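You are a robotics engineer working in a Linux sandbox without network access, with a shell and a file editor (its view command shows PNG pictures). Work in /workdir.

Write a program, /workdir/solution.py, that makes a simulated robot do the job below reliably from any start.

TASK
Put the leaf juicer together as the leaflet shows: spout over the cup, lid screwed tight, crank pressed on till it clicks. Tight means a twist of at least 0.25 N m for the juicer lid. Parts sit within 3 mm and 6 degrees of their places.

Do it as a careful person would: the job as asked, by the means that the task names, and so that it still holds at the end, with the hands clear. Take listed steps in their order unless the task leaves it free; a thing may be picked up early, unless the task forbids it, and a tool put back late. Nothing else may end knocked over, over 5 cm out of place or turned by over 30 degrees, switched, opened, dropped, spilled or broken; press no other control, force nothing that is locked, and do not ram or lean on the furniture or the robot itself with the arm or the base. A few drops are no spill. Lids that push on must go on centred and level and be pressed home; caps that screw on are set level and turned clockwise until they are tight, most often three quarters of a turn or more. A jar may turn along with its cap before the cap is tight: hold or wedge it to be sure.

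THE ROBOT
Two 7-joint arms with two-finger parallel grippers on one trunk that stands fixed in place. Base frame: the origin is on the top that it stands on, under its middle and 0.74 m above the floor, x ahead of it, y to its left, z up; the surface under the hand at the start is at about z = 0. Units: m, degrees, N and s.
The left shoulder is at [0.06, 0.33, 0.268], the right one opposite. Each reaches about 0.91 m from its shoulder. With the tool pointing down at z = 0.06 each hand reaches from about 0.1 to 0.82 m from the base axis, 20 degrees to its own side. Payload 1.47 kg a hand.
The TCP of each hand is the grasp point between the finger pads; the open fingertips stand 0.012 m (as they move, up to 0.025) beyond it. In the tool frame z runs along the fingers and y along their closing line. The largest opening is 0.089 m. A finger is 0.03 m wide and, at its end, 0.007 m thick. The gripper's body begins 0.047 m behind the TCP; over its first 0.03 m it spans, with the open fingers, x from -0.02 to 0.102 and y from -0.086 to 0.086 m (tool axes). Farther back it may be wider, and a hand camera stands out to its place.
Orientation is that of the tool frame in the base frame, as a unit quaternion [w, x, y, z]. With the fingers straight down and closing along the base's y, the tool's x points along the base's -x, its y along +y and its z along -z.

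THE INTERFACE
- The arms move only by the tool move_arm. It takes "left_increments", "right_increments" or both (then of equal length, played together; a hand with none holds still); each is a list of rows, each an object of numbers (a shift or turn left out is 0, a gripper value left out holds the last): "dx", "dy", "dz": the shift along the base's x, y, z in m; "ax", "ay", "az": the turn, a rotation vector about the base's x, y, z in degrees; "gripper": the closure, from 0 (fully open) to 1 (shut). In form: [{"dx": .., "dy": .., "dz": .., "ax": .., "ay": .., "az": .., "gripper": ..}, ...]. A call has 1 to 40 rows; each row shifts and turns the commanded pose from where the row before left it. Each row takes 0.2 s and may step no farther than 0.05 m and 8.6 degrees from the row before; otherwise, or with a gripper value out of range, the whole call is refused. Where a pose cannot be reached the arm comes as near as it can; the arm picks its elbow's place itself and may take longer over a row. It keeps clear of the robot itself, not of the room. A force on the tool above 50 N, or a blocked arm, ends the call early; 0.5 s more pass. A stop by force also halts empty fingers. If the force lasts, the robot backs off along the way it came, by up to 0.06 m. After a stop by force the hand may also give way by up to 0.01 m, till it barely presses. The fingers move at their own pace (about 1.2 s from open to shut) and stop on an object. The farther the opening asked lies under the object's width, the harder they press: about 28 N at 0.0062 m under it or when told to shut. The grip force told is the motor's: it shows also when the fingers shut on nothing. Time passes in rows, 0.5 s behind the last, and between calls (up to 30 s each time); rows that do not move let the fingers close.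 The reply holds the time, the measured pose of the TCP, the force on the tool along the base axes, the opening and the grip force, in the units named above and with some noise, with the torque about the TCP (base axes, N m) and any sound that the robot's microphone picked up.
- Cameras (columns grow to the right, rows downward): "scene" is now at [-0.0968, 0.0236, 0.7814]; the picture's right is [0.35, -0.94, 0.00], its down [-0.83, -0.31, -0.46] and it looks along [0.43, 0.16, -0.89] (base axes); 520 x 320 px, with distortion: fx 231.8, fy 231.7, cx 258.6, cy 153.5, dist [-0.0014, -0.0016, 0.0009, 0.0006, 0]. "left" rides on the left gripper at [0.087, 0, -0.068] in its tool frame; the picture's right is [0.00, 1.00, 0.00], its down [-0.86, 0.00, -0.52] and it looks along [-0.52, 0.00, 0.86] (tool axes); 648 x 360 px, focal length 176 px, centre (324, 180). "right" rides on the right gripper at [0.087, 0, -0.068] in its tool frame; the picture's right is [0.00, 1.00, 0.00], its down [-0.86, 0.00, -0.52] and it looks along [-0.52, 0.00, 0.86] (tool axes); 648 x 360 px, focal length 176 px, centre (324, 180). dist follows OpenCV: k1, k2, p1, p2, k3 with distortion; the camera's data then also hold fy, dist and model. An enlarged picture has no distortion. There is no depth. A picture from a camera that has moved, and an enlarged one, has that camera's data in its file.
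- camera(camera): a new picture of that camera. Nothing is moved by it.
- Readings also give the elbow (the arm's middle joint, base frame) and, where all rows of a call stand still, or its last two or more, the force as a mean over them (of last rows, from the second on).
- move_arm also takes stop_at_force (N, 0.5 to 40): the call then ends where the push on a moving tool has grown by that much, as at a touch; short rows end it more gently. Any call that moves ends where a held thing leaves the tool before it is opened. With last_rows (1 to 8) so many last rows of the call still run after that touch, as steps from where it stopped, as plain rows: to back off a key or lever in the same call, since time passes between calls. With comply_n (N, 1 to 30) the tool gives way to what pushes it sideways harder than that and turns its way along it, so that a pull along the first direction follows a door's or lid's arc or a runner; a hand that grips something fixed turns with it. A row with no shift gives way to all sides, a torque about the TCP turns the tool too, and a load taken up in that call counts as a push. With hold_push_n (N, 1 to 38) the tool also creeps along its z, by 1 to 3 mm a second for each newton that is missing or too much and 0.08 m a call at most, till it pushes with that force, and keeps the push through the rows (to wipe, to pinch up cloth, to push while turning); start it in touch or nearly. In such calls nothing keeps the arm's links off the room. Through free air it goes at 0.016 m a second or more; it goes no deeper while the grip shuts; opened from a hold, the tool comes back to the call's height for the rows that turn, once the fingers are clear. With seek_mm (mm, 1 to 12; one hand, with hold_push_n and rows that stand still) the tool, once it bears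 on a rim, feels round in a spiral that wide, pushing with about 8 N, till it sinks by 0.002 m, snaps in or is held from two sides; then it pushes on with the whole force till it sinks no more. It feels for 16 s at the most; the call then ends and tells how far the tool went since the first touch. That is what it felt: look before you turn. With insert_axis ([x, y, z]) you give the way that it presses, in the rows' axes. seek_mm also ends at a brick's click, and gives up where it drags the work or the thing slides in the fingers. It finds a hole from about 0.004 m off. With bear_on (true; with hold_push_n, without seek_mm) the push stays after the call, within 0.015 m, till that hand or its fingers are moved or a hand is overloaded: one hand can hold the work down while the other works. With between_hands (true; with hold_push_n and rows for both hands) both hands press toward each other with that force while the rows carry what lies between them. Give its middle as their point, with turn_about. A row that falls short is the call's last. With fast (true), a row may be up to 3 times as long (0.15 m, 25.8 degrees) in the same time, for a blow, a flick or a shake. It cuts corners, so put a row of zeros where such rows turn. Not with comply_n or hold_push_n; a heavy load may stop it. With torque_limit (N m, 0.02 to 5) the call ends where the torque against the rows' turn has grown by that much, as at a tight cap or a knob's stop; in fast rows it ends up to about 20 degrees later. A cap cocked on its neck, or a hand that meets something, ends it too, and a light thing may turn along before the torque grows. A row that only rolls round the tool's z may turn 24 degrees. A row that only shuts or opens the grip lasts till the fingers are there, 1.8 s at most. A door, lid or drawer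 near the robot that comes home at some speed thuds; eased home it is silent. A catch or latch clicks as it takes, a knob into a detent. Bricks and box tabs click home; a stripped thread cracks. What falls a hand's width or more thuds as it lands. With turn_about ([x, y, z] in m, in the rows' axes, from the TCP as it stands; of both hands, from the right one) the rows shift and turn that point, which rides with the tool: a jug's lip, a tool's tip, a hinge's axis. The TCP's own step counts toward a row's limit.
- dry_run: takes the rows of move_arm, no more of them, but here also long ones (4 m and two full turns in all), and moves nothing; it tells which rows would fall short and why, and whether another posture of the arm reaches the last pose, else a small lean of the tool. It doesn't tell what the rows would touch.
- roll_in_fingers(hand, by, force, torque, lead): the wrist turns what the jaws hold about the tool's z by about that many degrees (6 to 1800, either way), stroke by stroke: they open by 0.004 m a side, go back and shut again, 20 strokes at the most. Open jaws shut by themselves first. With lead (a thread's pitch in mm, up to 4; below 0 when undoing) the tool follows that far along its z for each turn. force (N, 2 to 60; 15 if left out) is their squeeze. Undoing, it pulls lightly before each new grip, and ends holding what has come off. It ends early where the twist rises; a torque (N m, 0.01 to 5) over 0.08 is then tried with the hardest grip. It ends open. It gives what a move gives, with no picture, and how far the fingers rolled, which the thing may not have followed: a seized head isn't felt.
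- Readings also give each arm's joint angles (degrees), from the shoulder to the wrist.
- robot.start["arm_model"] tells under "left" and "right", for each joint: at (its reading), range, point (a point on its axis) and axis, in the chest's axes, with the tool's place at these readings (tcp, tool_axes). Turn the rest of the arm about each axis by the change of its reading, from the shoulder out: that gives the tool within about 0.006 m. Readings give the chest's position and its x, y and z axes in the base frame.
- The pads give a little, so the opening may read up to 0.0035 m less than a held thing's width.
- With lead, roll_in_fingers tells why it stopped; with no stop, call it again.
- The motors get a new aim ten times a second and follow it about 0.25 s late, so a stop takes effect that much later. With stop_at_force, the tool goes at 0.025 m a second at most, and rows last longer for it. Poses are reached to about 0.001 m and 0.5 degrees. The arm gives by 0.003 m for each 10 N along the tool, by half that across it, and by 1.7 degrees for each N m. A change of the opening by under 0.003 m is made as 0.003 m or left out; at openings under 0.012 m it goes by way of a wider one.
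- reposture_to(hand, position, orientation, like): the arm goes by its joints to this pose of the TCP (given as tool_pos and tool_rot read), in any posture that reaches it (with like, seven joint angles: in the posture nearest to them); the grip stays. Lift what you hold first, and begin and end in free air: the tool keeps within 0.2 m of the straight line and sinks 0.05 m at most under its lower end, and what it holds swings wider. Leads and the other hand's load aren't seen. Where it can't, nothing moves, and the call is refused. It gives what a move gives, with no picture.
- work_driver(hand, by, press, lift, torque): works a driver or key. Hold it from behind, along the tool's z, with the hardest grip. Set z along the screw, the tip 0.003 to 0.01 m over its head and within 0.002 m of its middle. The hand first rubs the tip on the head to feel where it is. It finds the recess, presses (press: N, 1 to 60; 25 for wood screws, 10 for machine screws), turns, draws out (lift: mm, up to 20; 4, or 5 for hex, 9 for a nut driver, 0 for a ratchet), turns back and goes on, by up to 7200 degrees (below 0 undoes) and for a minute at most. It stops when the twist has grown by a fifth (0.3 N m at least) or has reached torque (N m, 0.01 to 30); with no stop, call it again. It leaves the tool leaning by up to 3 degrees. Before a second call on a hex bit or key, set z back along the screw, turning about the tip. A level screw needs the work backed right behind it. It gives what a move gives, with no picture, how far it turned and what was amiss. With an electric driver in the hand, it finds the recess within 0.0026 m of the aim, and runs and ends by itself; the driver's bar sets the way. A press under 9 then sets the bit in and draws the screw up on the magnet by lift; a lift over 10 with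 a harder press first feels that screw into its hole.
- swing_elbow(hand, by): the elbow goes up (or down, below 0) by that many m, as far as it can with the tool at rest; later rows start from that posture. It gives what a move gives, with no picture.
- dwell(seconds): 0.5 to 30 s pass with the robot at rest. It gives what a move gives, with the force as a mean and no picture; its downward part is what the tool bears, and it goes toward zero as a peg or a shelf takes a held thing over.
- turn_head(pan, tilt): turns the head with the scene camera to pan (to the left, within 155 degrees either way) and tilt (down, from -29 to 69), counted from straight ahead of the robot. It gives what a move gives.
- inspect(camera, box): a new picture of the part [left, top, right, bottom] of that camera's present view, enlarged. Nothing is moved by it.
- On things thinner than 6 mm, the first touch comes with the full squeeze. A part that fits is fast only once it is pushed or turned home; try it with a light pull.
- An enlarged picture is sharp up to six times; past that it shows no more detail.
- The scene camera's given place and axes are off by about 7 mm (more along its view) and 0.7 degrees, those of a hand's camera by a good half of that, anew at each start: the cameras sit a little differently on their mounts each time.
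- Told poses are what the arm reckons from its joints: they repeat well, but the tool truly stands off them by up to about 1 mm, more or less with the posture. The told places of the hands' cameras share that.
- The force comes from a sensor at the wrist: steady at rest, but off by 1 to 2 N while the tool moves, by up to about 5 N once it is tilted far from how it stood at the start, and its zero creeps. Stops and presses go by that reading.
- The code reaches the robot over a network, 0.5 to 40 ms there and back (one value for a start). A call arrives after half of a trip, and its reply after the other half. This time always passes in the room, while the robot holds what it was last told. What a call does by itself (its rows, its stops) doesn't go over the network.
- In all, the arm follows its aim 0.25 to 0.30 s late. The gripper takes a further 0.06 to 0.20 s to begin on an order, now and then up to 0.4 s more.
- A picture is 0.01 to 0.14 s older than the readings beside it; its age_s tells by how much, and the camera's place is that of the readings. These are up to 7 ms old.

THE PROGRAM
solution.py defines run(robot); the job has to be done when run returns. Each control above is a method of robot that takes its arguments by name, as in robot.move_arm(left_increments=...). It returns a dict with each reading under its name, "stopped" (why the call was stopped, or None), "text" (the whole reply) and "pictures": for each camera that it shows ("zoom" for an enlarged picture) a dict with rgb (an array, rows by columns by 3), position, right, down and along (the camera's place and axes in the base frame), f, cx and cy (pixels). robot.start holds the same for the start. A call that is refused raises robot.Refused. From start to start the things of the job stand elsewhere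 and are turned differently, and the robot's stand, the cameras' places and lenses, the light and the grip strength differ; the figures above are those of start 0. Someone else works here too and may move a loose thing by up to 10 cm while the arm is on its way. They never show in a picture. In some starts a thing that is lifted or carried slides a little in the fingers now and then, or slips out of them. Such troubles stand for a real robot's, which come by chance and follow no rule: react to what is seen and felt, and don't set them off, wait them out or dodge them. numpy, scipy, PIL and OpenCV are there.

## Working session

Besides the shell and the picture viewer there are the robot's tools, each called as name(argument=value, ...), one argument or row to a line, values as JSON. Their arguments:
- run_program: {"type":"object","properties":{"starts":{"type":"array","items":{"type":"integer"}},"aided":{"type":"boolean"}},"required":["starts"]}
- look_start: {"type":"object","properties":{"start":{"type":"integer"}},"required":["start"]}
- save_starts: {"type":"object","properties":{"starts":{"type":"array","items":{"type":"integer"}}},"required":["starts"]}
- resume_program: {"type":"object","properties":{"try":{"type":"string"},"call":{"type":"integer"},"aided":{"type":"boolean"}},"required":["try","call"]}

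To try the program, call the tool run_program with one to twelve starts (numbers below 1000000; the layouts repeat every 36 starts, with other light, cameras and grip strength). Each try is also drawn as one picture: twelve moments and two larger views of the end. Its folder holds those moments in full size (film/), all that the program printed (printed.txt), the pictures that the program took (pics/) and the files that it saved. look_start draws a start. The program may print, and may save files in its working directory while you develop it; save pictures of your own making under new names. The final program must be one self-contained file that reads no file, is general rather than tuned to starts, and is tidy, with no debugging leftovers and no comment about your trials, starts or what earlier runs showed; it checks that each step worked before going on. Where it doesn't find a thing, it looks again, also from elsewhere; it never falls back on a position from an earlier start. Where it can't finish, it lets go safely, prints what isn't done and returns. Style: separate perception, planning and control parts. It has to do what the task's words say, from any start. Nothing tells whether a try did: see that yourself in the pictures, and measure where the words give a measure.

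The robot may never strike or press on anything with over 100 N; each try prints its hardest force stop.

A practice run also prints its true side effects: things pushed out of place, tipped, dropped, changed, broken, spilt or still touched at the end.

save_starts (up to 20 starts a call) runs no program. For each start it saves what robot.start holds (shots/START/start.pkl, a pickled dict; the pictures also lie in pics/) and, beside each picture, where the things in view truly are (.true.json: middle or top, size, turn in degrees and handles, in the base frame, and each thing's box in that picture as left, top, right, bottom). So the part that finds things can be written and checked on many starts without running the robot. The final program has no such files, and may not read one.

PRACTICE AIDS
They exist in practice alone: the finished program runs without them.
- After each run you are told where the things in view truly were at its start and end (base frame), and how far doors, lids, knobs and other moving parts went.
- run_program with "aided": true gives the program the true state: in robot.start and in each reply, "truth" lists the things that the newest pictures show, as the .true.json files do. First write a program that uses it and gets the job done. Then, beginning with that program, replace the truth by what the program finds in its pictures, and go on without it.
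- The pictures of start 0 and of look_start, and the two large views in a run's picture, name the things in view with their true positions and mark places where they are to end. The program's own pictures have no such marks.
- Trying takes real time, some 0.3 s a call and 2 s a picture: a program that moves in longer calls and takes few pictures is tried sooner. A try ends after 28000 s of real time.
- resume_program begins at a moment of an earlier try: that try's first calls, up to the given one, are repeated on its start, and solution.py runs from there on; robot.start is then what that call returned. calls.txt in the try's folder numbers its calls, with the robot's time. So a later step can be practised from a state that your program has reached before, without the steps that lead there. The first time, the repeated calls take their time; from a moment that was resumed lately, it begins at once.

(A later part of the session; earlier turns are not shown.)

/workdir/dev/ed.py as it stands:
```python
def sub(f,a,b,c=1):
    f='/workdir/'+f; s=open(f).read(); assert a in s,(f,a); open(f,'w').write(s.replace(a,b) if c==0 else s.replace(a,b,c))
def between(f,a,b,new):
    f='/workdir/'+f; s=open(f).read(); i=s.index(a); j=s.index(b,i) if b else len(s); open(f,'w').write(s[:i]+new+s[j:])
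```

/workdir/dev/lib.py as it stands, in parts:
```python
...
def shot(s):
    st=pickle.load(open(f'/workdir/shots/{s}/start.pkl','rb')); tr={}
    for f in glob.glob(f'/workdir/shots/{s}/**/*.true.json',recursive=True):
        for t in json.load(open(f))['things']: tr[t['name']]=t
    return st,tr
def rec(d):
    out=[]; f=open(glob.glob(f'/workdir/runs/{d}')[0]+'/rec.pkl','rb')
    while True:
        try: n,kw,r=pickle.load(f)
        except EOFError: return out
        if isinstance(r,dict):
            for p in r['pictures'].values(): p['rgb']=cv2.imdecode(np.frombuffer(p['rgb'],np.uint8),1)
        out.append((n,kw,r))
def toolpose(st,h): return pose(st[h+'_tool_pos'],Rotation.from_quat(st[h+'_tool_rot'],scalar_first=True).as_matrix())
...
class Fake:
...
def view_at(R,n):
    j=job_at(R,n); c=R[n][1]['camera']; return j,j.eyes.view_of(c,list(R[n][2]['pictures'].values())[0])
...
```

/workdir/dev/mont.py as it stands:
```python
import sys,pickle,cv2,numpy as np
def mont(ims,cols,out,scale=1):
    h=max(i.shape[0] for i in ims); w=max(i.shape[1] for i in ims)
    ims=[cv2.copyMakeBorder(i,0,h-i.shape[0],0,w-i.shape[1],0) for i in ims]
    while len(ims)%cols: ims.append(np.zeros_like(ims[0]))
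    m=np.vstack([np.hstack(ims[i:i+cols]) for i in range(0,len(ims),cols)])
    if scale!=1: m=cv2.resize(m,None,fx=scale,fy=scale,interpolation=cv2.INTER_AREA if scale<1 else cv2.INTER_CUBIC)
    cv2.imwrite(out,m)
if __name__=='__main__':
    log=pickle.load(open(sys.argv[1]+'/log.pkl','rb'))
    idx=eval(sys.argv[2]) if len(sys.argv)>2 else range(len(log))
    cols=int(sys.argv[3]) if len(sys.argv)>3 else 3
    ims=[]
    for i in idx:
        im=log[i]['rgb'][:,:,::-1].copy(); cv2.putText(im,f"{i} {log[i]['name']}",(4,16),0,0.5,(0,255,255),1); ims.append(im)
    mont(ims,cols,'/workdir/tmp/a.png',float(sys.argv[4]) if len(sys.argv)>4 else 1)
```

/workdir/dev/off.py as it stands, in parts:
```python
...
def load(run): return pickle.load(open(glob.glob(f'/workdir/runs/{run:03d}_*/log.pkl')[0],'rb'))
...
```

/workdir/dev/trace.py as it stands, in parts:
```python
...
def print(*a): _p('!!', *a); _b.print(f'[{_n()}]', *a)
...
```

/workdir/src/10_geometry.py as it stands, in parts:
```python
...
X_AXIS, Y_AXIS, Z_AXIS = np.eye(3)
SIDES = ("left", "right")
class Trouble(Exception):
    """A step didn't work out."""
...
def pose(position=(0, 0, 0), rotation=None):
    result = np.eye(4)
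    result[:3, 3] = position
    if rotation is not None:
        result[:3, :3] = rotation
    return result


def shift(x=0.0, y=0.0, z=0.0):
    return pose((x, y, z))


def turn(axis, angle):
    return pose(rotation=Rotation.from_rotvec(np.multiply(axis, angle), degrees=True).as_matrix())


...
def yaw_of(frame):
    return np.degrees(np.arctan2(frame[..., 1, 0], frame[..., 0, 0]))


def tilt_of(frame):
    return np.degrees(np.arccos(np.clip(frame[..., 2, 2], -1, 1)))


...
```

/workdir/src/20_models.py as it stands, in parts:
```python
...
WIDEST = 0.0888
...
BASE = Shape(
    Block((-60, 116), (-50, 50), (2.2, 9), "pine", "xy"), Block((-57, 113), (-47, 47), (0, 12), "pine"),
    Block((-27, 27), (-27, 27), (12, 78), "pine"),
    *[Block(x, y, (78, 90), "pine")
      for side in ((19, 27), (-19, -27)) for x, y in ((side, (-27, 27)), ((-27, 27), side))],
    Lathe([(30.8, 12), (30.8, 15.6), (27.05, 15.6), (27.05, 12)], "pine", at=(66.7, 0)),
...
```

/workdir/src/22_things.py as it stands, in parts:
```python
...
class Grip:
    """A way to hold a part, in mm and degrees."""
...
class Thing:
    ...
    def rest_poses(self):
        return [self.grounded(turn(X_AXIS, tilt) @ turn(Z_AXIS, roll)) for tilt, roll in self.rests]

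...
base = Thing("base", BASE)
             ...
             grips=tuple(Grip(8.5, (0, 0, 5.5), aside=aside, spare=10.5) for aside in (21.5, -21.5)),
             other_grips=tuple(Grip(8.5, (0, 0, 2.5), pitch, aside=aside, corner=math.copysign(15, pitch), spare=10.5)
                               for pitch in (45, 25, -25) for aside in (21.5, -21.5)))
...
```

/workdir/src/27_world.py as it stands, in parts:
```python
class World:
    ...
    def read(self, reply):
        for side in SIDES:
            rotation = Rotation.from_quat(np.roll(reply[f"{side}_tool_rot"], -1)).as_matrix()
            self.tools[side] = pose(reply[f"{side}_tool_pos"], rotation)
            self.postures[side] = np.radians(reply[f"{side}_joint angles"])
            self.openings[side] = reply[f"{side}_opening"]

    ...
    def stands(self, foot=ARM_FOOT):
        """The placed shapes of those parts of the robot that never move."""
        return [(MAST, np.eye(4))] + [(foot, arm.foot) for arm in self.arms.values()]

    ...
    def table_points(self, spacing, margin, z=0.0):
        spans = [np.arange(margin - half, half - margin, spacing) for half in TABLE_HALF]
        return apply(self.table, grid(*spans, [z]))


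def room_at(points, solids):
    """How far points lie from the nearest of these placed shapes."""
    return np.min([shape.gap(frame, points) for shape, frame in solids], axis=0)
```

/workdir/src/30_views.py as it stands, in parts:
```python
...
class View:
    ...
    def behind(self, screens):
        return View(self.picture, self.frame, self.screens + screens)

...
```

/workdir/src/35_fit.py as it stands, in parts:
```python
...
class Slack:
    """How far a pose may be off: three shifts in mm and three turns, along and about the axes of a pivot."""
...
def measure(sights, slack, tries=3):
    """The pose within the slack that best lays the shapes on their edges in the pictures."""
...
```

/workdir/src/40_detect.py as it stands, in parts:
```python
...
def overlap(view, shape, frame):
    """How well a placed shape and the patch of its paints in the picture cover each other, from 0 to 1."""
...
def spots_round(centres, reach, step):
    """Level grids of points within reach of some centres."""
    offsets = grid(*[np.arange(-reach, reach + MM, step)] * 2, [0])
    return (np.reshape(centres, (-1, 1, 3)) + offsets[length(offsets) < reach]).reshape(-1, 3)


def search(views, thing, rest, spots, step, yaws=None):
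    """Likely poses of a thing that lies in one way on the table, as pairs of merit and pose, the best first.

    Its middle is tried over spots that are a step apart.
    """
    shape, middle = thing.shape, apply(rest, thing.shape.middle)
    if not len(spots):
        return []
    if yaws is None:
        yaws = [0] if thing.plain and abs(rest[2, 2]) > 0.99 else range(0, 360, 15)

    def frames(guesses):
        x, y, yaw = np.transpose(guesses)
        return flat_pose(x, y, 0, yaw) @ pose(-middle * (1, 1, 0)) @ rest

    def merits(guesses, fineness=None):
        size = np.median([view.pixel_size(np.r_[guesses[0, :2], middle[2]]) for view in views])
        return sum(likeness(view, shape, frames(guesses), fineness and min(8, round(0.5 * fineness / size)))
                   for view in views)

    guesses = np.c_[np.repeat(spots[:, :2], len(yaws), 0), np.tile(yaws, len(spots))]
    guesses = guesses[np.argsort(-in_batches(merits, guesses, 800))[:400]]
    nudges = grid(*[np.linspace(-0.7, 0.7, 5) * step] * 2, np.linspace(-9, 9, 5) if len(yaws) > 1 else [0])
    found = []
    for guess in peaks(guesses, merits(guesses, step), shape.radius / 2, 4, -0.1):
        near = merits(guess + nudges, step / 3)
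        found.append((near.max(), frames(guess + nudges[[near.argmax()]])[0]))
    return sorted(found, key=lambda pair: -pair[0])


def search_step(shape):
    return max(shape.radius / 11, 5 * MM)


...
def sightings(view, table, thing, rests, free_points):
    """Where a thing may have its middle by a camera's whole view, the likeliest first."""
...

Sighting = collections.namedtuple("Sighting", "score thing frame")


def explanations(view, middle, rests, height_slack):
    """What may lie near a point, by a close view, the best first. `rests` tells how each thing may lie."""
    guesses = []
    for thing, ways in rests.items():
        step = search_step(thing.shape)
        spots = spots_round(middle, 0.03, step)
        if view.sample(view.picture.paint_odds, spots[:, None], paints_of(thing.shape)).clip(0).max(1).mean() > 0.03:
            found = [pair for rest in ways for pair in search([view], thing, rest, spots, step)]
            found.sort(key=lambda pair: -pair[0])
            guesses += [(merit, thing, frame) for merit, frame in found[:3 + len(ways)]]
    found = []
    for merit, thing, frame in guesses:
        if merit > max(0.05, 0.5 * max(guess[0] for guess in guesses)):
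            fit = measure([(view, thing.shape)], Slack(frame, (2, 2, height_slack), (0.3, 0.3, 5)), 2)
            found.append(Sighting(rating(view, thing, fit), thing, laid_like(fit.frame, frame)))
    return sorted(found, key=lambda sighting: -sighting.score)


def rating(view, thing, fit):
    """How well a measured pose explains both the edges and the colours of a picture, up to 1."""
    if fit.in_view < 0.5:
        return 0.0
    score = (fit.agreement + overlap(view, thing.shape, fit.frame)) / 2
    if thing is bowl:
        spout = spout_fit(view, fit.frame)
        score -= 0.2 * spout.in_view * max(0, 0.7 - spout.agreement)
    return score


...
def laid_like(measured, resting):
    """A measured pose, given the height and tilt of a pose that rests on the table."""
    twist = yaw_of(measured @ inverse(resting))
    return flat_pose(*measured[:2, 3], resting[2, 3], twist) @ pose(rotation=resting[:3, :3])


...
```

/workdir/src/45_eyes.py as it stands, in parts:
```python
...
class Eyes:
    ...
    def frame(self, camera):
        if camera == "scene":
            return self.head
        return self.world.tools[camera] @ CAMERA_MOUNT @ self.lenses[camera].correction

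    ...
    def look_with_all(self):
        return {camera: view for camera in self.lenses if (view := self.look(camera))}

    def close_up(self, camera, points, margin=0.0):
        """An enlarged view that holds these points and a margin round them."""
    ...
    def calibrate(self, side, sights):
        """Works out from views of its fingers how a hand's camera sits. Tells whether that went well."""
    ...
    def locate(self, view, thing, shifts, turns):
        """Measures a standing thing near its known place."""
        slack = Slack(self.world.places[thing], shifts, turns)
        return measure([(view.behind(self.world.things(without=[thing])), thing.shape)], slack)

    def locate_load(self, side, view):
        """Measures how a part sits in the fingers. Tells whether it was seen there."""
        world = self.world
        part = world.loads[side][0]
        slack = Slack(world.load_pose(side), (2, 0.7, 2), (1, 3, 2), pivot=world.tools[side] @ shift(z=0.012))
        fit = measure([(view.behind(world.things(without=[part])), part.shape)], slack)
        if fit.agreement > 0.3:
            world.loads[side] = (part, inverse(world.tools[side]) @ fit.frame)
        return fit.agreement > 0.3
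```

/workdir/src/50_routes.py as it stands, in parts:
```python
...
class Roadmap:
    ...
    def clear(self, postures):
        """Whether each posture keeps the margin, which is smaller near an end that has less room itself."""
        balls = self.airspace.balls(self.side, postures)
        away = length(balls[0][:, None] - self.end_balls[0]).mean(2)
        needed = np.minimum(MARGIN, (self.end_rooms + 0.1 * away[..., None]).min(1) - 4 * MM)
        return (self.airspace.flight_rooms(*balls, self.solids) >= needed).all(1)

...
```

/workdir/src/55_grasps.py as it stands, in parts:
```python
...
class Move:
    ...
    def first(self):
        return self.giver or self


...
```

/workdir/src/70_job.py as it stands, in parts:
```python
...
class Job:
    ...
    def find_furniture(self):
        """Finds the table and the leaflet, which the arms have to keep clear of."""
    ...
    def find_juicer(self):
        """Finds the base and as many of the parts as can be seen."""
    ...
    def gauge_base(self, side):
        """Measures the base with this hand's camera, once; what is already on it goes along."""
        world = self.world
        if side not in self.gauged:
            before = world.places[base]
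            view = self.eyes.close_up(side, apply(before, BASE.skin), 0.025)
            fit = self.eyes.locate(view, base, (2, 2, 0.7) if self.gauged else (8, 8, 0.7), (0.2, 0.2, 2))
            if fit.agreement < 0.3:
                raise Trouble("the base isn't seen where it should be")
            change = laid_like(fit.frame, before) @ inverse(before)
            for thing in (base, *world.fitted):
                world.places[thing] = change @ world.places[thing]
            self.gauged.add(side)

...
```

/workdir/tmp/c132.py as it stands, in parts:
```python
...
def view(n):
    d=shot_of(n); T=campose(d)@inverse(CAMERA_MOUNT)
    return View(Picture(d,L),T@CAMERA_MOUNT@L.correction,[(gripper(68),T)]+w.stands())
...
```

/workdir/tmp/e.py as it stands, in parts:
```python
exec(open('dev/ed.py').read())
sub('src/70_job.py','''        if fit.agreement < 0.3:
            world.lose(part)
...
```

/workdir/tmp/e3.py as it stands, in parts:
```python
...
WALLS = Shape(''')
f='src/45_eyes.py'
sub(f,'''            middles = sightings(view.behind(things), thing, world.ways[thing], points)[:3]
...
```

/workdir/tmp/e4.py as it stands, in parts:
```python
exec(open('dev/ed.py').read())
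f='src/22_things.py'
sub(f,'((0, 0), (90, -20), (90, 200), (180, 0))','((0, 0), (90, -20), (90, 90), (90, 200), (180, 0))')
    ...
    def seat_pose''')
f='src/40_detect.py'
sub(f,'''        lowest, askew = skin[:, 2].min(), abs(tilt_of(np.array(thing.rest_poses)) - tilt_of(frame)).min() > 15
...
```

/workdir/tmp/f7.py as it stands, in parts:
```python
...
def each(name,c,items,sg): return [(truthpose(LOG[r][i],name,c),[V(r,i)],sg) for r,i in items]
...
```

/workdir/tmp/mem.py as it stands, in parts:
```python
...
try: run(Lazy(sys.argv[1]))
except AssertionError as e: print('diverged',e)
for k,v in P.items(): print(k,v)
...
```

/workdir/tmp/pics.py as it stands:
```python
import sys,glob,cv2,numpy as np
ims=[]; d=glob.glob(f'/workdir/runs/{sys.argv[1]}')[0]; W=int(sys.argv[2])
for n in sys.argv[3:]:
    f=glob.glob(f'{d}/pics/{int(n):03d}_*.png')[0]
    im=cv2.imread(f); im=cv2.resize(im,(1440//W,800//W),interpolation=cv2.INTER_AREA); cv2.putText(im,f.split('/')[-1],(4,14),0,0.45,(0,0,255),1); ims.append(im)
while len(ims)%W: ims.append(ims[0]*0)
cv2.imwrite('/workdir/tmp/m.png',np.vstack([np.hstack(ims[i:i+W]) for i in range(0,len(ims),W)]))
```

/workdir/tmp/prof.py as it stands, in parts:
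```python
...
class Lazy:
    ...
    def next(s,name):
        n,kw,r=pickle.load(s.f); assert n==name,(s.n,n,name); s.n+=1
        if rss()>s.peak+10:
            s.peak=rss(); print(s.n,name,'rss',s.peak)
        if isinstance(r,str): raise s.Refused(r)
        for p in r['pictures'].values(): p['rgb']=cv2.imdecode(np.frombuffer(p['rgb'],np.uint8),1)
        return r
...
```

```bash
cd /workdir; cat > tmp/r119.py <<'E'
exec(open('/workdir/dev/lib.py').read())
class Pics:
    """Replays the pictures of a clean run as long as the arms haven't moved."""
    class Refused(Exception): pass
    def __init__(s,run,start):
        s.start=shot(start)[0]; s.files=[f for f in sorted(glob.glob(f'/workdir/runs/{run}/pics/*.png')) if '/000_' not in f]; s.st={k:v for k,v in s.start.items() if k!='pictures'}
    def pic(s):
        f=s.files.pop(0); d=json.load(open(f[:-4]+'.json')); d['rgb']=cv2.imread(f)[:,:,::-1].copy(); return {'pictures':{f.split('_')[-1][:-4]:d}}
    def camera(s,**k): return s.pic()
    def inspect(s,**k): return s.pic()
    def dwell(s,**k): return s.st
    def turn_head(s,**k): return s.st
    def move_arm(s,**k):
        for side in SIDES:
            if side+'_increments' in k: s.st[side+'_opening']=(1-k[side+'_increments'][0]['gripper'])*WIDEST
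        return s.st
f=Pics('047_start119',119); j=Job(f); j.calibrate(); j.find_furniture(); w=j.world
views=j.eyes.look_with_all(); v=views['scene']
things=w.things(); pts=w.table_points(0.01,0.02,0.01); pts=pts[room_at(pts,things+w.stands())>0.005]
mids=sightings(v.behind(things),w.table,base,w.ways[base],pts); print(np.array(mids[:4]), BASE.middle, BASE.radius)
z=j.eyes.close_up('scene',mids[0][None],0.1).behind(things)
step=search_step(BASE); print(step)
for m,F in search([z],base,base.rest_poses[0],spots_round(mids[0],0.03,step),step):
    fit=measure([(z,BASE)],Slack(F,(2,2,7),(.3,.3,5)),2)
    print(round(m,2),F[:3,3],round(yaw_of(F)),'->',fit.frame[:3,3],round(yaw_of(fit.frame)),'agr %.2f ov %.2f v %.2f'%(fit.agreement,overlap(z,BASE,fit.frame),fit.in_view))
    G=F@shift(x=0.056)@turn(Z_AXIS,180); fit=measure([(z,BASE)],Slack(G,(2,2,7),(.3,.3,5)),2)
    print('   flipped',fit.frame[:3,3],round(yaw_of(fit.frame)),'agr %.2f ov %.2f'%(fit.agreement,overlap(z,BASE,fit.frame)))
E
python3 tmp/r119.py 2>&1 | cut -c1-200
```

```text
[[ 0.31 -0.33  0.04]
 [ 0.31 -0.33  0.04]] [0.03 0.   0.04] 0.11318683075340523
0.010289711886673202
0.27 [ 0.28 -0.31  0.  ] -45 -> [ 0.28 -0.31  0.  ] -45 agr 0.85 ov 0.75 v 0.47
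   flipped [ 0.32 -0.35  0.  ] 135 agr 0.56 ov 0.75
0.24 [ 0.32 -0.35  0.  ] 135 -> [ 0.32 -0.35  0.  ] 135 agr 0.56 ov 0.76 v 0.51
   flipped [ 0.28 -0.31  0.  ] -45 agr 0.86 ov 0.75
0.09 [ 0.3  -0.31  0.  ] -110 -> [ 0.3  -0.31 -0.  ] -111 agr 0.36 ov 0.56 v 0.46
   flipped [ 0.28 -0.36 -0.  ] 70 agr 0.37 ov 0.52
0.05 [ 0.27 -0.37  0.  ] 75 -> [ 0.27 -0.37 -0.  ] 75 agr 0.34 ov 0.56 v 0.44
   flipped [ 0.29 -0.31 -0.01] -109 agr 0.30 ov 0.61
```

```bash
cd /workdir; ls runs/047_start118/pics | grep png | sed 's/.png//; s/_zoom//' | tr '\n' ' '; python3 - <<'E'
import glob,cv2,numpy as np
fs=[f for f in sorted(glob.glob('/workdir/runs/047_start118/pics/*.png')) if 225<int(f.split('/')[-1][:3])<470]
ims=[]
for f in fs:
    im=cv2.resize(cv2.imread(f),(180,100),interpolation=cv2.INTER_AREA); cv2.putText(im,f.split('/')[-1][:3],(2,12),0,0.4,(0,0,255),1); ims.append(im)
while len(ims)%8: ims.append(ims[0]*0)
cv2.imwrite('/workdir/tmp/m.png',np.vstack([np.hstack(ims[i:i+8]) for i in range(0,len(ims),8)]))
E
```

```text
000_left 000_right 000_scene 001 004 008 011 016_scene 019_scene 022_scene 025_scene 026_left 027_right 028_scene 029_left 030_right 031 032 033 034 035 036 038 039 040 044_left 045 050_right 051 054_right 055 062 069 079 080 085 088 097 103_right 104 105 110_right 111 117 124 130 134 138 146 152_left 153 156_left 157 163 170 176 177 182 190 194_left 195 201 208 214 218 226 232_left 233 238 248_left 249 256_right 257 258 264_left 265 271_right 272 273 279_left 280 285_right 286 292 301_left 302 308_left 309 314 324_left 325 329_left 330 335 342 352 362_right 363 368 375 382 386 393 399_left 400 405 411 418_left 419 424_left 425 430 437 447 451 454 462 467_left 468 473 479 491_right 492 497_right 498 503 510 519 523 526 531 534 539 542 551 594 600_left 601 606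 613 620_left 621 625_left 626 631 637 648 657_left 658 663 669 679 684 691 694 697_left 698 703_right 704 709 716_left 717 722_right 723 726_right 727 732 738_left 739 745_right 746 749_right 750 753_right 754 760 765_left 766 770_right 771 777 783 792 801_right 802 807 813 829 833 836 843 852 
```

View /workdir/tmp/m.png

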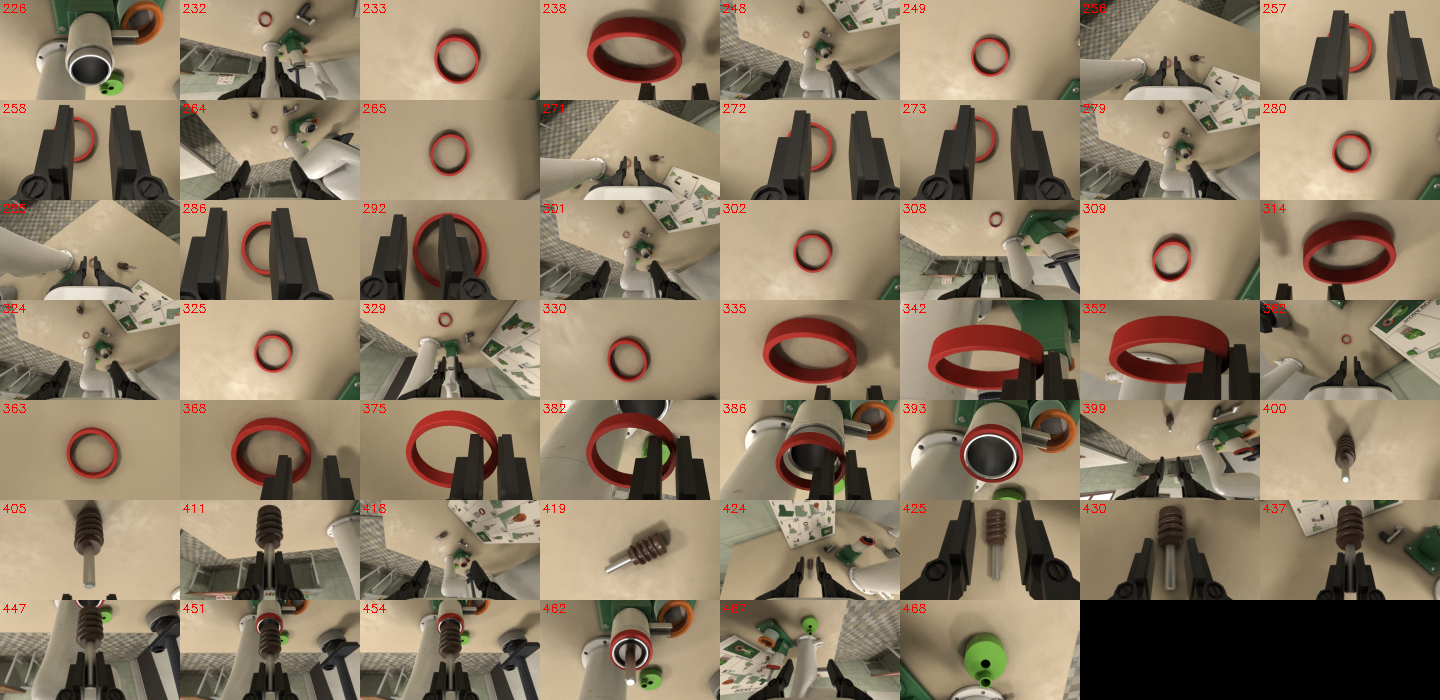

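```bash
cd /workdir; grep -n "^RING" -A2 src/20_models.py; grep -H "plan seal ring.*pitch \(45\|25\|-25\)" runs/0[2-4]*/trace.txt | awk -F: '{print $1}' | uniq -c; grep -H "didn't close on" runs/0[2-4]*/printed.txt | cut -c1-120; ls -d runs/*/rec.pkl | wc -l;  ls -d runs/*/rec.pkl | cut -d/ -f2 | tr '\n' ' '
```

```text
99:RING = Shape(Lathe([(26, 0), (26, 9.8), (22.75, 9.8), (22.75, 0), (26, 0)], "red"))
100-AUGER = Shape(Lathe([(0, 0), (15, 0), (17.6, 2.1), (17.6, 50), (13.6, 50), (13.6, 55.4), (0, 55.4)], "brown",
101-                    creases=[1, 2, 5]),
      1 runs/032_start52/trace.txt
      1 runs/033_start58/trace.txt
runs/029_start24/printed.txt:[202] the fingers didn't close on the auger
runs/047_start118/printed.txt:Trouble: the fingers didn't close on the seal ring.
runs/047_start118/printed.txt:Trouble: the fingers didn't close on the seal ring.
runs/047_start118/printed.txt:Trouble: the fingers didn't close on the seal ring.
68
029_start12 029_start15 029_start2 029_start20 029_start24 029_start4 029_start7 029_start9 030_start14 030_start3 031_start36 031_start38 031_start40 031_start43 031_start45 031_start47 032_start48 032_start49 032_start50 032_start51 032_start52 032_start53 032_start54 032_start55 033_start56 033_start57 033_start58 033_start59 033_start60 033_start61 033_start85 033_start90 036_start75 037_start75 038_start78 038_start79 038_start80 038_start81 038_start82 038_start83 038_start84 038_start86 039_start80 039_start87 039_start88 039_start89 039_start91 039_start92 039_start93 039_start94 041_start100 041_start60 041_start62 041_start64 043_start132 043_start63 043_start67 043_start68 043_start71 043_start72 044_start67 044_start71 044_start74 044_start76 045_start60 045_start63 045_start74 045_start82 
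```

```bash
cd /workdir; grep -A12 "plan seal ring.*pitch \(45\|25\|-25\)" runs/03[23]*/trace.txt | cut -c6-190 | head -30; cat > tmp/ringopen.py <<'E'
exec(open('/workdir/dev/lib.py').read())
for run in ['032_start52','033_start58','038_start82','039_start88']:
    R=rec(run)
    for n,(c,k,r) in enumerate(R):
        if c=='move_arm':
            for s in SIDES:
                rows=k.get(s+'_increments',[])
                if len(rows)==1 and rows[0].get('gripper',0)>0.999 and 'ring' not in r['state']['fitted'] and 'basket' in r['state']['fitted'] and 'seal ring' not in r['state']['fitted']:
                    T=toolpose(r,s); print(run,n,s,r[s+'_opening'],'tilt %.0f'%(180-tilt_of(T)),T[:3,3]*1000,[R[m][2][s+'_opening'] for m in range(n+1,n+4) if s+'_opening' in R[m][2]])
E
python3 tmp/ringopen.py; python3 tmp/pics.py 047_start118 3 238 249 292 302 314 325 335 342 352; for n in 238 292 314 335; do cat runs/047_start118/pics/${n}_zoom.json; echo; done
```

```text
032_start52/trace.txt:[253] plan seal ring left pitch -25 0 stage [159.3 -24.7   0. ] yaw -30 tilt 0.0 cost 7.8 (1.8 0.4) 2.1s
032_start52/trace.txt-[255]   go right 1 [ 30.  -7.   0. 103.  -0.  84. 135.] off 0
032_start52/trace.txt-[256]   go left 1 [-58. -48.   0. 159.  -6.  93. -12.] off 1
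032_start52/trace.txt-[259] identify left seal ring [126.8 443.4] -> ('seal ring', '[126.5 444.9   0. ] yaw 0 tilt 0.0') (sea 0 0.87) 
032_start52/trace.txt-[264]   locate seal ring agr 0.65 v1.0 d [-0.6 -0.3 -0.1] [ 0.1 -0.2  0. ] [125.8 444.6  -0.1] yaw 0 tilt 0.2
032_start52/trace.txt-[270]   load seal ring agr 0.48 v0.8 d [-4.2 -0.2  0.3] [-0.6  3.3  2.7] [124.  441.3 165.2] yaw -2 tilt 3.7
032_start52/trace.txt-[283]   go left 13 [ 60. -17.   0. 142.  27.  65.  62.] off 1
032_start52/trace.txt-[285]   load seal ring agr 0.69 v0.8 d [0.9 1.  0.9] [-1.2 -0.1  3.1] [156.7 -28.  164.6] yaw -35 tilt 5.4
032_start52/trace.txt-[287]   touched 3.1 above target [159.3 -25.3   0.2] yaw -30 tilt 0.3
032_start52/trace.txt-[289] plan seal ring right pitch 0 0 seat cost 1.8 (0.0 0.7) 0.6s
032_start52/trace.txt-[291]   go left 1 [ 30.  -7.   0. 103.   0.  84.  65.] off 0
032_start52/trace.txt-[292]   go right 1 [ 74. -32.   0. 152.  -0.  60. 119.] off 1
032_start52/trace.txt-[295] identify right seal ring [159.3 -24.7] -> ('seal ring', '[160.5 -26.    0. ] yaw -30 tilt 0.0') (sea 0 0.88) 

033_start58/trace.txt:[253] plan seal ring left pitch 45 0 stage [125.7 -77.2   0. ] yaw -30 tilt 0.0 cost 7.0 (1.2 0.8) 3.4s
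033_start58/trace.txt-[256]   go right 2 [-110.   -7.    0.  103.    0.   84.   65.] off 4
033_start58/trace.txt-[257]   go left 1 [  79.    6.    0.  126.   60.   50. -112.] off 6
033_start58/trace.txt-[260] identify left seal ring [  40.2 -212.6] -> ('seal ring', '[  29.2 -208.2    0. ] yaw -0 tilt 0.0') (sea 0 0.92) 
033_start58/trace.txt-[260] plan seal ring left pitch 0 0 seat cost 5.7 (3.6 1.5) 0.5s
033_start58/trace.txt-[261]   go right 1 [-110.   23.    0.   64.    0.   92.   65.] off 6
033_start58/trace.txt-[262]   go left 1 [  93.   11.    0.  109.   -0.   60. -102.] off 4
033_start58/trace.txt-[265] identify left seal ring [  29.2 -208.2] -> ('seal ring', '[  28.8 -208.4    0. ] yaw 0 tilt 0.0') (sea 0 0.95) 
033_start58/trace.txt-[270]   locate seal ring agr 0.74 v0.9 d [-0.7 -0.2  0.7] [ 0.  -0.2  0. ] [  28.1 -208.6    0.7] yaw 0 tilt 0.2
033_start58/trace.txt-[276]   load seal ring agr 0.74 v0.8 d [ 1.  -0.1 -1.1] [ 0.7 -1.6  0.4] [  27.3 -208.6  162.9] yaw -0 tilt 1.8
033_start58/trace.txt-[280]   go left 4 [  73.   19.    0.   90.   -0.   71. -122.] off 1
033_start58/trace.txt-[282]   load seal ring agr 0.77 v0.8 d [-0.1  0.   0.2] [ 0.2  0.  -0. ] [ 221.4 -237.9  210.7] yaw -0 tilt 1.9
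033_start58/trace.txt-[286]   load seal ring agr 0.85 v0.8 d [ 0.   0.  -0.1] [0. 0. 0.] [ 221.1 -237.4  163.3] yaw -0 tilt 0.1
032_start52 220 left 0.008 tilt 0 [ 37.4 598.4  30.3] [0.0, 0.0207, 0.0207]
032_start52 241 left 0.008 tilt 0 [ 76.9 575.2  29.7] [0.008, 0.008]
032_start52 267 left 0.0041 tilt 25 [108.2 457.2  31.4] [0.0041, 0.0041]
032_start52 303 right 0.0088 tilt 0 [144.5 -41.   30.3] [0.0088, 0.0088]
033_start58 273 left 0.0079 tilt 0 [  33.1 -188.    30.8] [0.0079, 0.0079]
038_start82 201 left 0.0083 tilt 0 [223.7 467.7  30.1] [0.0083, 0.0083]
039_start88 247 left 0.0087 tilt 0 [ 32.1 598.4  30.4] [0.0087, 0.0087]
{"position": [0.3091, 0.4867, 0.0769], "right": [0.5018, -0.865, -0.0003], "down": [-0.4823, -0.2801, 0.83], "along": [-0.718, -0.4164, -0.5577], "f": 755.0, "cx": 476.1, "cy": 201.4, "age_s": 0.028}
{"position": [0.1831, 0.4437, 0.1593], "right": [0.707, 0.7072, -0.0022], "down": [0.6863, -0.6869, -0.2391], "along": [-0.1706, 0.1676, -0.971], "f": 792.7, "cx": 220.5, "cy": -45.0, "age_s": 0.032}
{"position": [0.31, 0.4764, 0.0758], "right": [0.0012, -1.0, 0.0025], "down": [-0.5566, 0.0014, 0.8308], "along": [-0.8308, -0.0023, -0.5566], "f": 736.5, "cx": 175.6, "cy": 205.1, "age_s": 0.019}
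{"position": [0.2493, 0.5458, 0.0769], "right": [0.9677, -0.2522, -0.002], "down": [-0.1382, -0.537, 0.8322], "along": [-0.211, -0.805, -0.5545], "f": 741.2, "cx": 458.6, "cy": 211.6, "age_s": 0.029}
```

View /workdir/tmp/m.png

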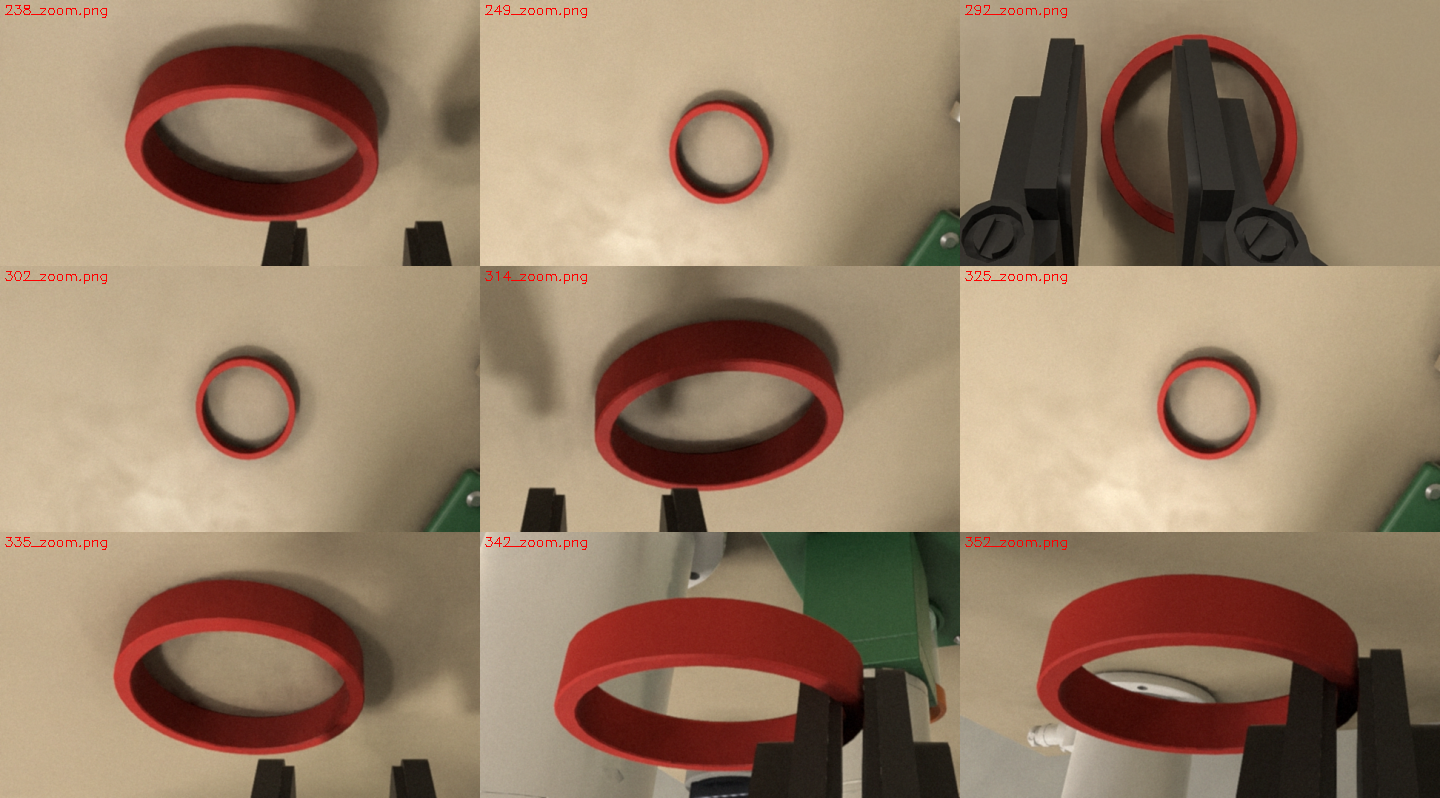

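```bash
cd /workdir; python3 - <<'E'
exec(open('dev/ed.py').read())
sub('src/22_things.py','''other_grips=tuple(Grip(8.5, (0, 0, 2.5), pitch, aside=aside, corner=math.copysign(15, pitch), spare=10.5)''',
'''other_grips=tuple(Grip(7, (0, 0, 2.5), pitch, aside=aside, corner=math.copysign(15, pitch), spare=12)''')
sub('src/40_detect.py','''Sighting = collections.namedtuple("Sighting", "score thing frame")
''','''Sighting = collections.namedtuple("Sighting", "score thing frame")
ENOUGH_IN_VIEW = 0.5   # share of a thing's edges
''')
sub('src/40_detect.py','''    """What may lie near a point, by a close view, the best first. `rests` tells how each thing may lie."""''',
'''    """What may lie near a point, by a close view, the best first. `rests` tells how each thing may lie.

    A pose of which too little is in view isn't given itself, but it rules out those that fit less well.
    """''')
sub('src/40_detect.py','''    found = []
    for merit, thing, frame in guesses:
''','''    found, best_hidden = [], 0
    for merit, thing, frame in guesses:
''')
sub('src/40_detect.py','''            found.append(Sighting(rating(view, thing, fit), thing, laid_like(fit.frame, frame)))
    return sorted(found, key=lambda sighting: -sighting.score)


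def rating(view, thing, fit):''','''            if fit.in_view < ENOUGH_IN_VIEW:
                best_hidden = max(best_hidden, rating(view, thing, fit, ENOUGH_IN_VIEW / 2))
            else:
                found.append(Sighting(rating(view, thing, fit), thing, laid_like(fit.frame, frame)))
    return sorted((sighting for sighting in found if sighting.score > best_hidden), key=lambda each: -each.score)


def rating(view, thing, fit, least_in_view=ENOUGH_IN_VIEW):''')
sub('src/40_detect.py','''    if fit.in_view < 0.5:
        return 0.0''','''    if fit.in_view < least_in_view:
        return 0.0''')
sub('src/45_eyes.py','''    def locate_load(self, side, view):''','''    def finds_base_reversed(self, view, fit):
        """Whether the base, whose plate is alike at both ends, fits a view better end for end. Enters it if so."""
        world = self.world
        reverse = world.places[base] @ pose(BASE.middle * (2, 2, 0)) @ turn(Z_AXIS, 180)
        rival = measure([(view.behind(world.things(without=[base])), BASE)], Slack(reverse, (8, 8, 0.7), (0.2, 0.2, 2)))
        if rival.agreement < max(0.45, 1.25 * fit.agreement):
            return False
        world.places[base] = laid_like(rival.frame, reverse)
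        return True

    def locate_load(self, side, view):''')
sub('src/70_job.py','''            if fit.agreement < 0.3:
                raise Trouble("the base isn't seen where it should be")
''','''            if not world.fitted and self.eyes.finds_base_reversed(view, fit):
                raise Trouble("the base stands the other way round")
            if fit.agreement < 0.3:
                raise Trouble("the base isn't seen where it should be")
''')
E
awk 'length>120' src/*.py
cat > tmp/rev.py <<'E'
exec(open('/workdir/dev/lib.py').read())
import re
print(BASE.middle*1000)
for d in sorted(glob.glob('/workdir/runs/*/rec.pkl'))[int(sys.argv[1])::2]:
    run=d.split('/')[-2]
    if run<'032': continue
    n=next((int(m[1]) for l in open(f'runs/{run}/trace.txt') if (m:=re.match(r'\[(\d+)\]\s+locate base',l))),None)
    if n is None: continue
    try:
        R=rec(run); j,v=view_at(R,n); w=j.world
    except Exception as e: print(run,'skip',type(e)); continue
    true=w.places[base].copy(); rest=v.behind(w.things(without=[base]))
    a=j.eyes.locate(v,base,(8,8,.7),(.2,.2,2)); r1=j.eyes.finds_base_reversed(v,a)
    w.places[base]=true@pose(BASE.middle*(2,2,0))@turn(Z_AXIS,180)
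    b=j.eyes.locate(v,base,(8,8,.7),(.2,.2,2)); r2=j.eyes.finds_base_reversed(v,b)
    print(run[4:],'%.2f/%.2f'%(a.agreement,b.agreement),int(r1),int(r2),end=' | ',flush=True)
E
python3 tmp/rev.py 0 > tmp/o0.txt 2>&1 & python3 tmp/rev.py 1 > tmp/o1.txt 2>&1; wait; cat tmp/o0.txt tmp/o1.txt | cut -c1-1500
```

```text
[28.  0. 45.]
start48 0.91/0.48 0 1 | start50 0.93/0.54 0 1 | start52 0.84/0.49 0 1 | start54 0.89/0.60 0 1 | start56 0.86/0.65 0 1 | start58 0.92/0.65 0 1 | start60 0.91/0.69 0 1 | start85 0.85/0.53 0 1 | start75 0.88/0.56 0 1 | start78 0.91/0.68 0 1 | start80 0.90/0.64 0 1 | start82 0.91/0.48 0 1 | start84 0.91/0.69 0 1 | start80 0.92/0.69 0 1 | start88 0.82/0.53 0 1 | start91 0.72/0.54 0 1 | start93 0.86/0.41 0 1 | start132 0.86/0.63 0 1 | start67 0.89/0.45 0 1 | start71 0.74/0.54 0 1 | start67 0.92/0.45 0 1 | start74 0.85/0.61 0 1 | start60 0.92/0.61 0 1 | start74 0.87/0.51 0 1 | [28.  0. 45.]
start49 0.89/0.52 0 1 | start51 0.87/0.49 0 1 | start53 0.71/0.40 0 1 | start55 0.84/0.65 0 1 | start57 0.94/0.60 0 1 | start59 0.94/0.63 0 1 | start61 0.81/0.38 0 1 | start90 0.82/0.66 0 0 | 037_start75 skip <class 'KeyError'>
start79 0.90/0.62 0 1 | start81 0.90/0.61 0 1 | start83 0.87/0.67 0 1 | start86 0.85/0.56 0 1 | start87 0.92/0.58 0 1 | start89 0.89/0.49 0 1 | start92 0.84/0.65 0 1 | start94 0.91/0.63 0 1 | start63 0.83/0.59 0 1 | start68 0.79/0.52 0 1 | start72 0.90/0.67 0 1 | start71 0.77/0.55 0 1 | start76 0.90/0.67 0 1 | start63 0.79/0.65 0 0 | start82 0.89/0.45 0 1 | 
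```

```bash
cd /workdir; python3 - <<'E'
exec(open('dev/ed.py').read())
sub('src/45_eyes.py','max(0.45, 1.25 * fit.agreement)','max(0.5, 1.1 * fit.agreement)')
E
python3 - <<'E'
s=open('/workdir/tmp/r119.py').read().split("step=search_step")[0]
exec(s)
print([(e.thing.name,round(e.score,2),round(yaw_of(e.frame))) for e in explanations(z,mids[0],{base:w.ways[base]},7)])
E
cat > tmp/veto.py <<'E'
exec(open('/workdir/dev/lib.py').read())
_r=rating; L=[]
def rating(view,thing,fit,least=0.5):
    s=_r(view,thing,fit,least); L.append((thing.name,round(float(s),2),round(float(fit.in_view),2))); return s
_e=explanations; N=[0]
def explanations(*a):
    L.clear(); r=_e(*a); N[0]+=1
    vis=max([x for x in L if x[2]>=0.5],key=lambda x:x[1],default=None); hid=max([x for x in L if x[2]<0.5],key=lambda x:x[1],default=None)
    if vis and hid and vis[1]>0.47 and hid[1]>vis[1]-0.05: print(run,'vis',vis,'hid',hid,flush=True)
    return r
t0=time.time()
for d in sorted(glob.glob('/workdir/runs/*/rec.pkl'),reverse=True)[int(sys.argv[1])::2]:
    run=d.split('/')[-2]
    if run<'033' or run[:3] in('036','037','041') or time.time()-t0>330: continue
    try:
        R=rec(run); j=Job(Fake(R)); j.calibrate(); j.find_furniture(); j.find_juicer()
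    except Exception as e: print(run,'diverged',repr(e)[:60],flush=True)
    last=run
print('looks',N,'down to',last)
E
python3 tmp/veto.py 0 > tmp/o0.txt 2>&1 & python3 tmp/veto.py 1 > tmp/o1.txt 2>&1; wait; cat tmp/o0.txt tmp/o1.txt | cut -c1-200
```

```text
[[ 0.31 -0.33  0.04]
 [ 0.31 -0.33  0.04]] [0.03 0.   0.04] 0.11318683075340523
[]
044_start71 vis ('bowl', 0.57, 0.54) hid ('bowl', 0.61, 0.42)
044_start71 diverged AssertionError((39, 'move_arm', 'reposture_to'))
looks [185] down to 033_start57
043_start71 vis ('bowl', 0.57, 0.53) hid ('bowl', 0.6, 0.42)
043_start71 diverged AssertionError((39, 'move_arm', 'reposture_to'))
looks [184] down to 033_start56
```

```bash
cd /workdir; python3 tmp/pics.py 047_start118 5 631 637 648 658 663 669 679 684 691 694 697 698 704 709 717 723 727 732 739 746 750 754 760 766 771 777 783 792 802 807
```

```text
(no output)
```

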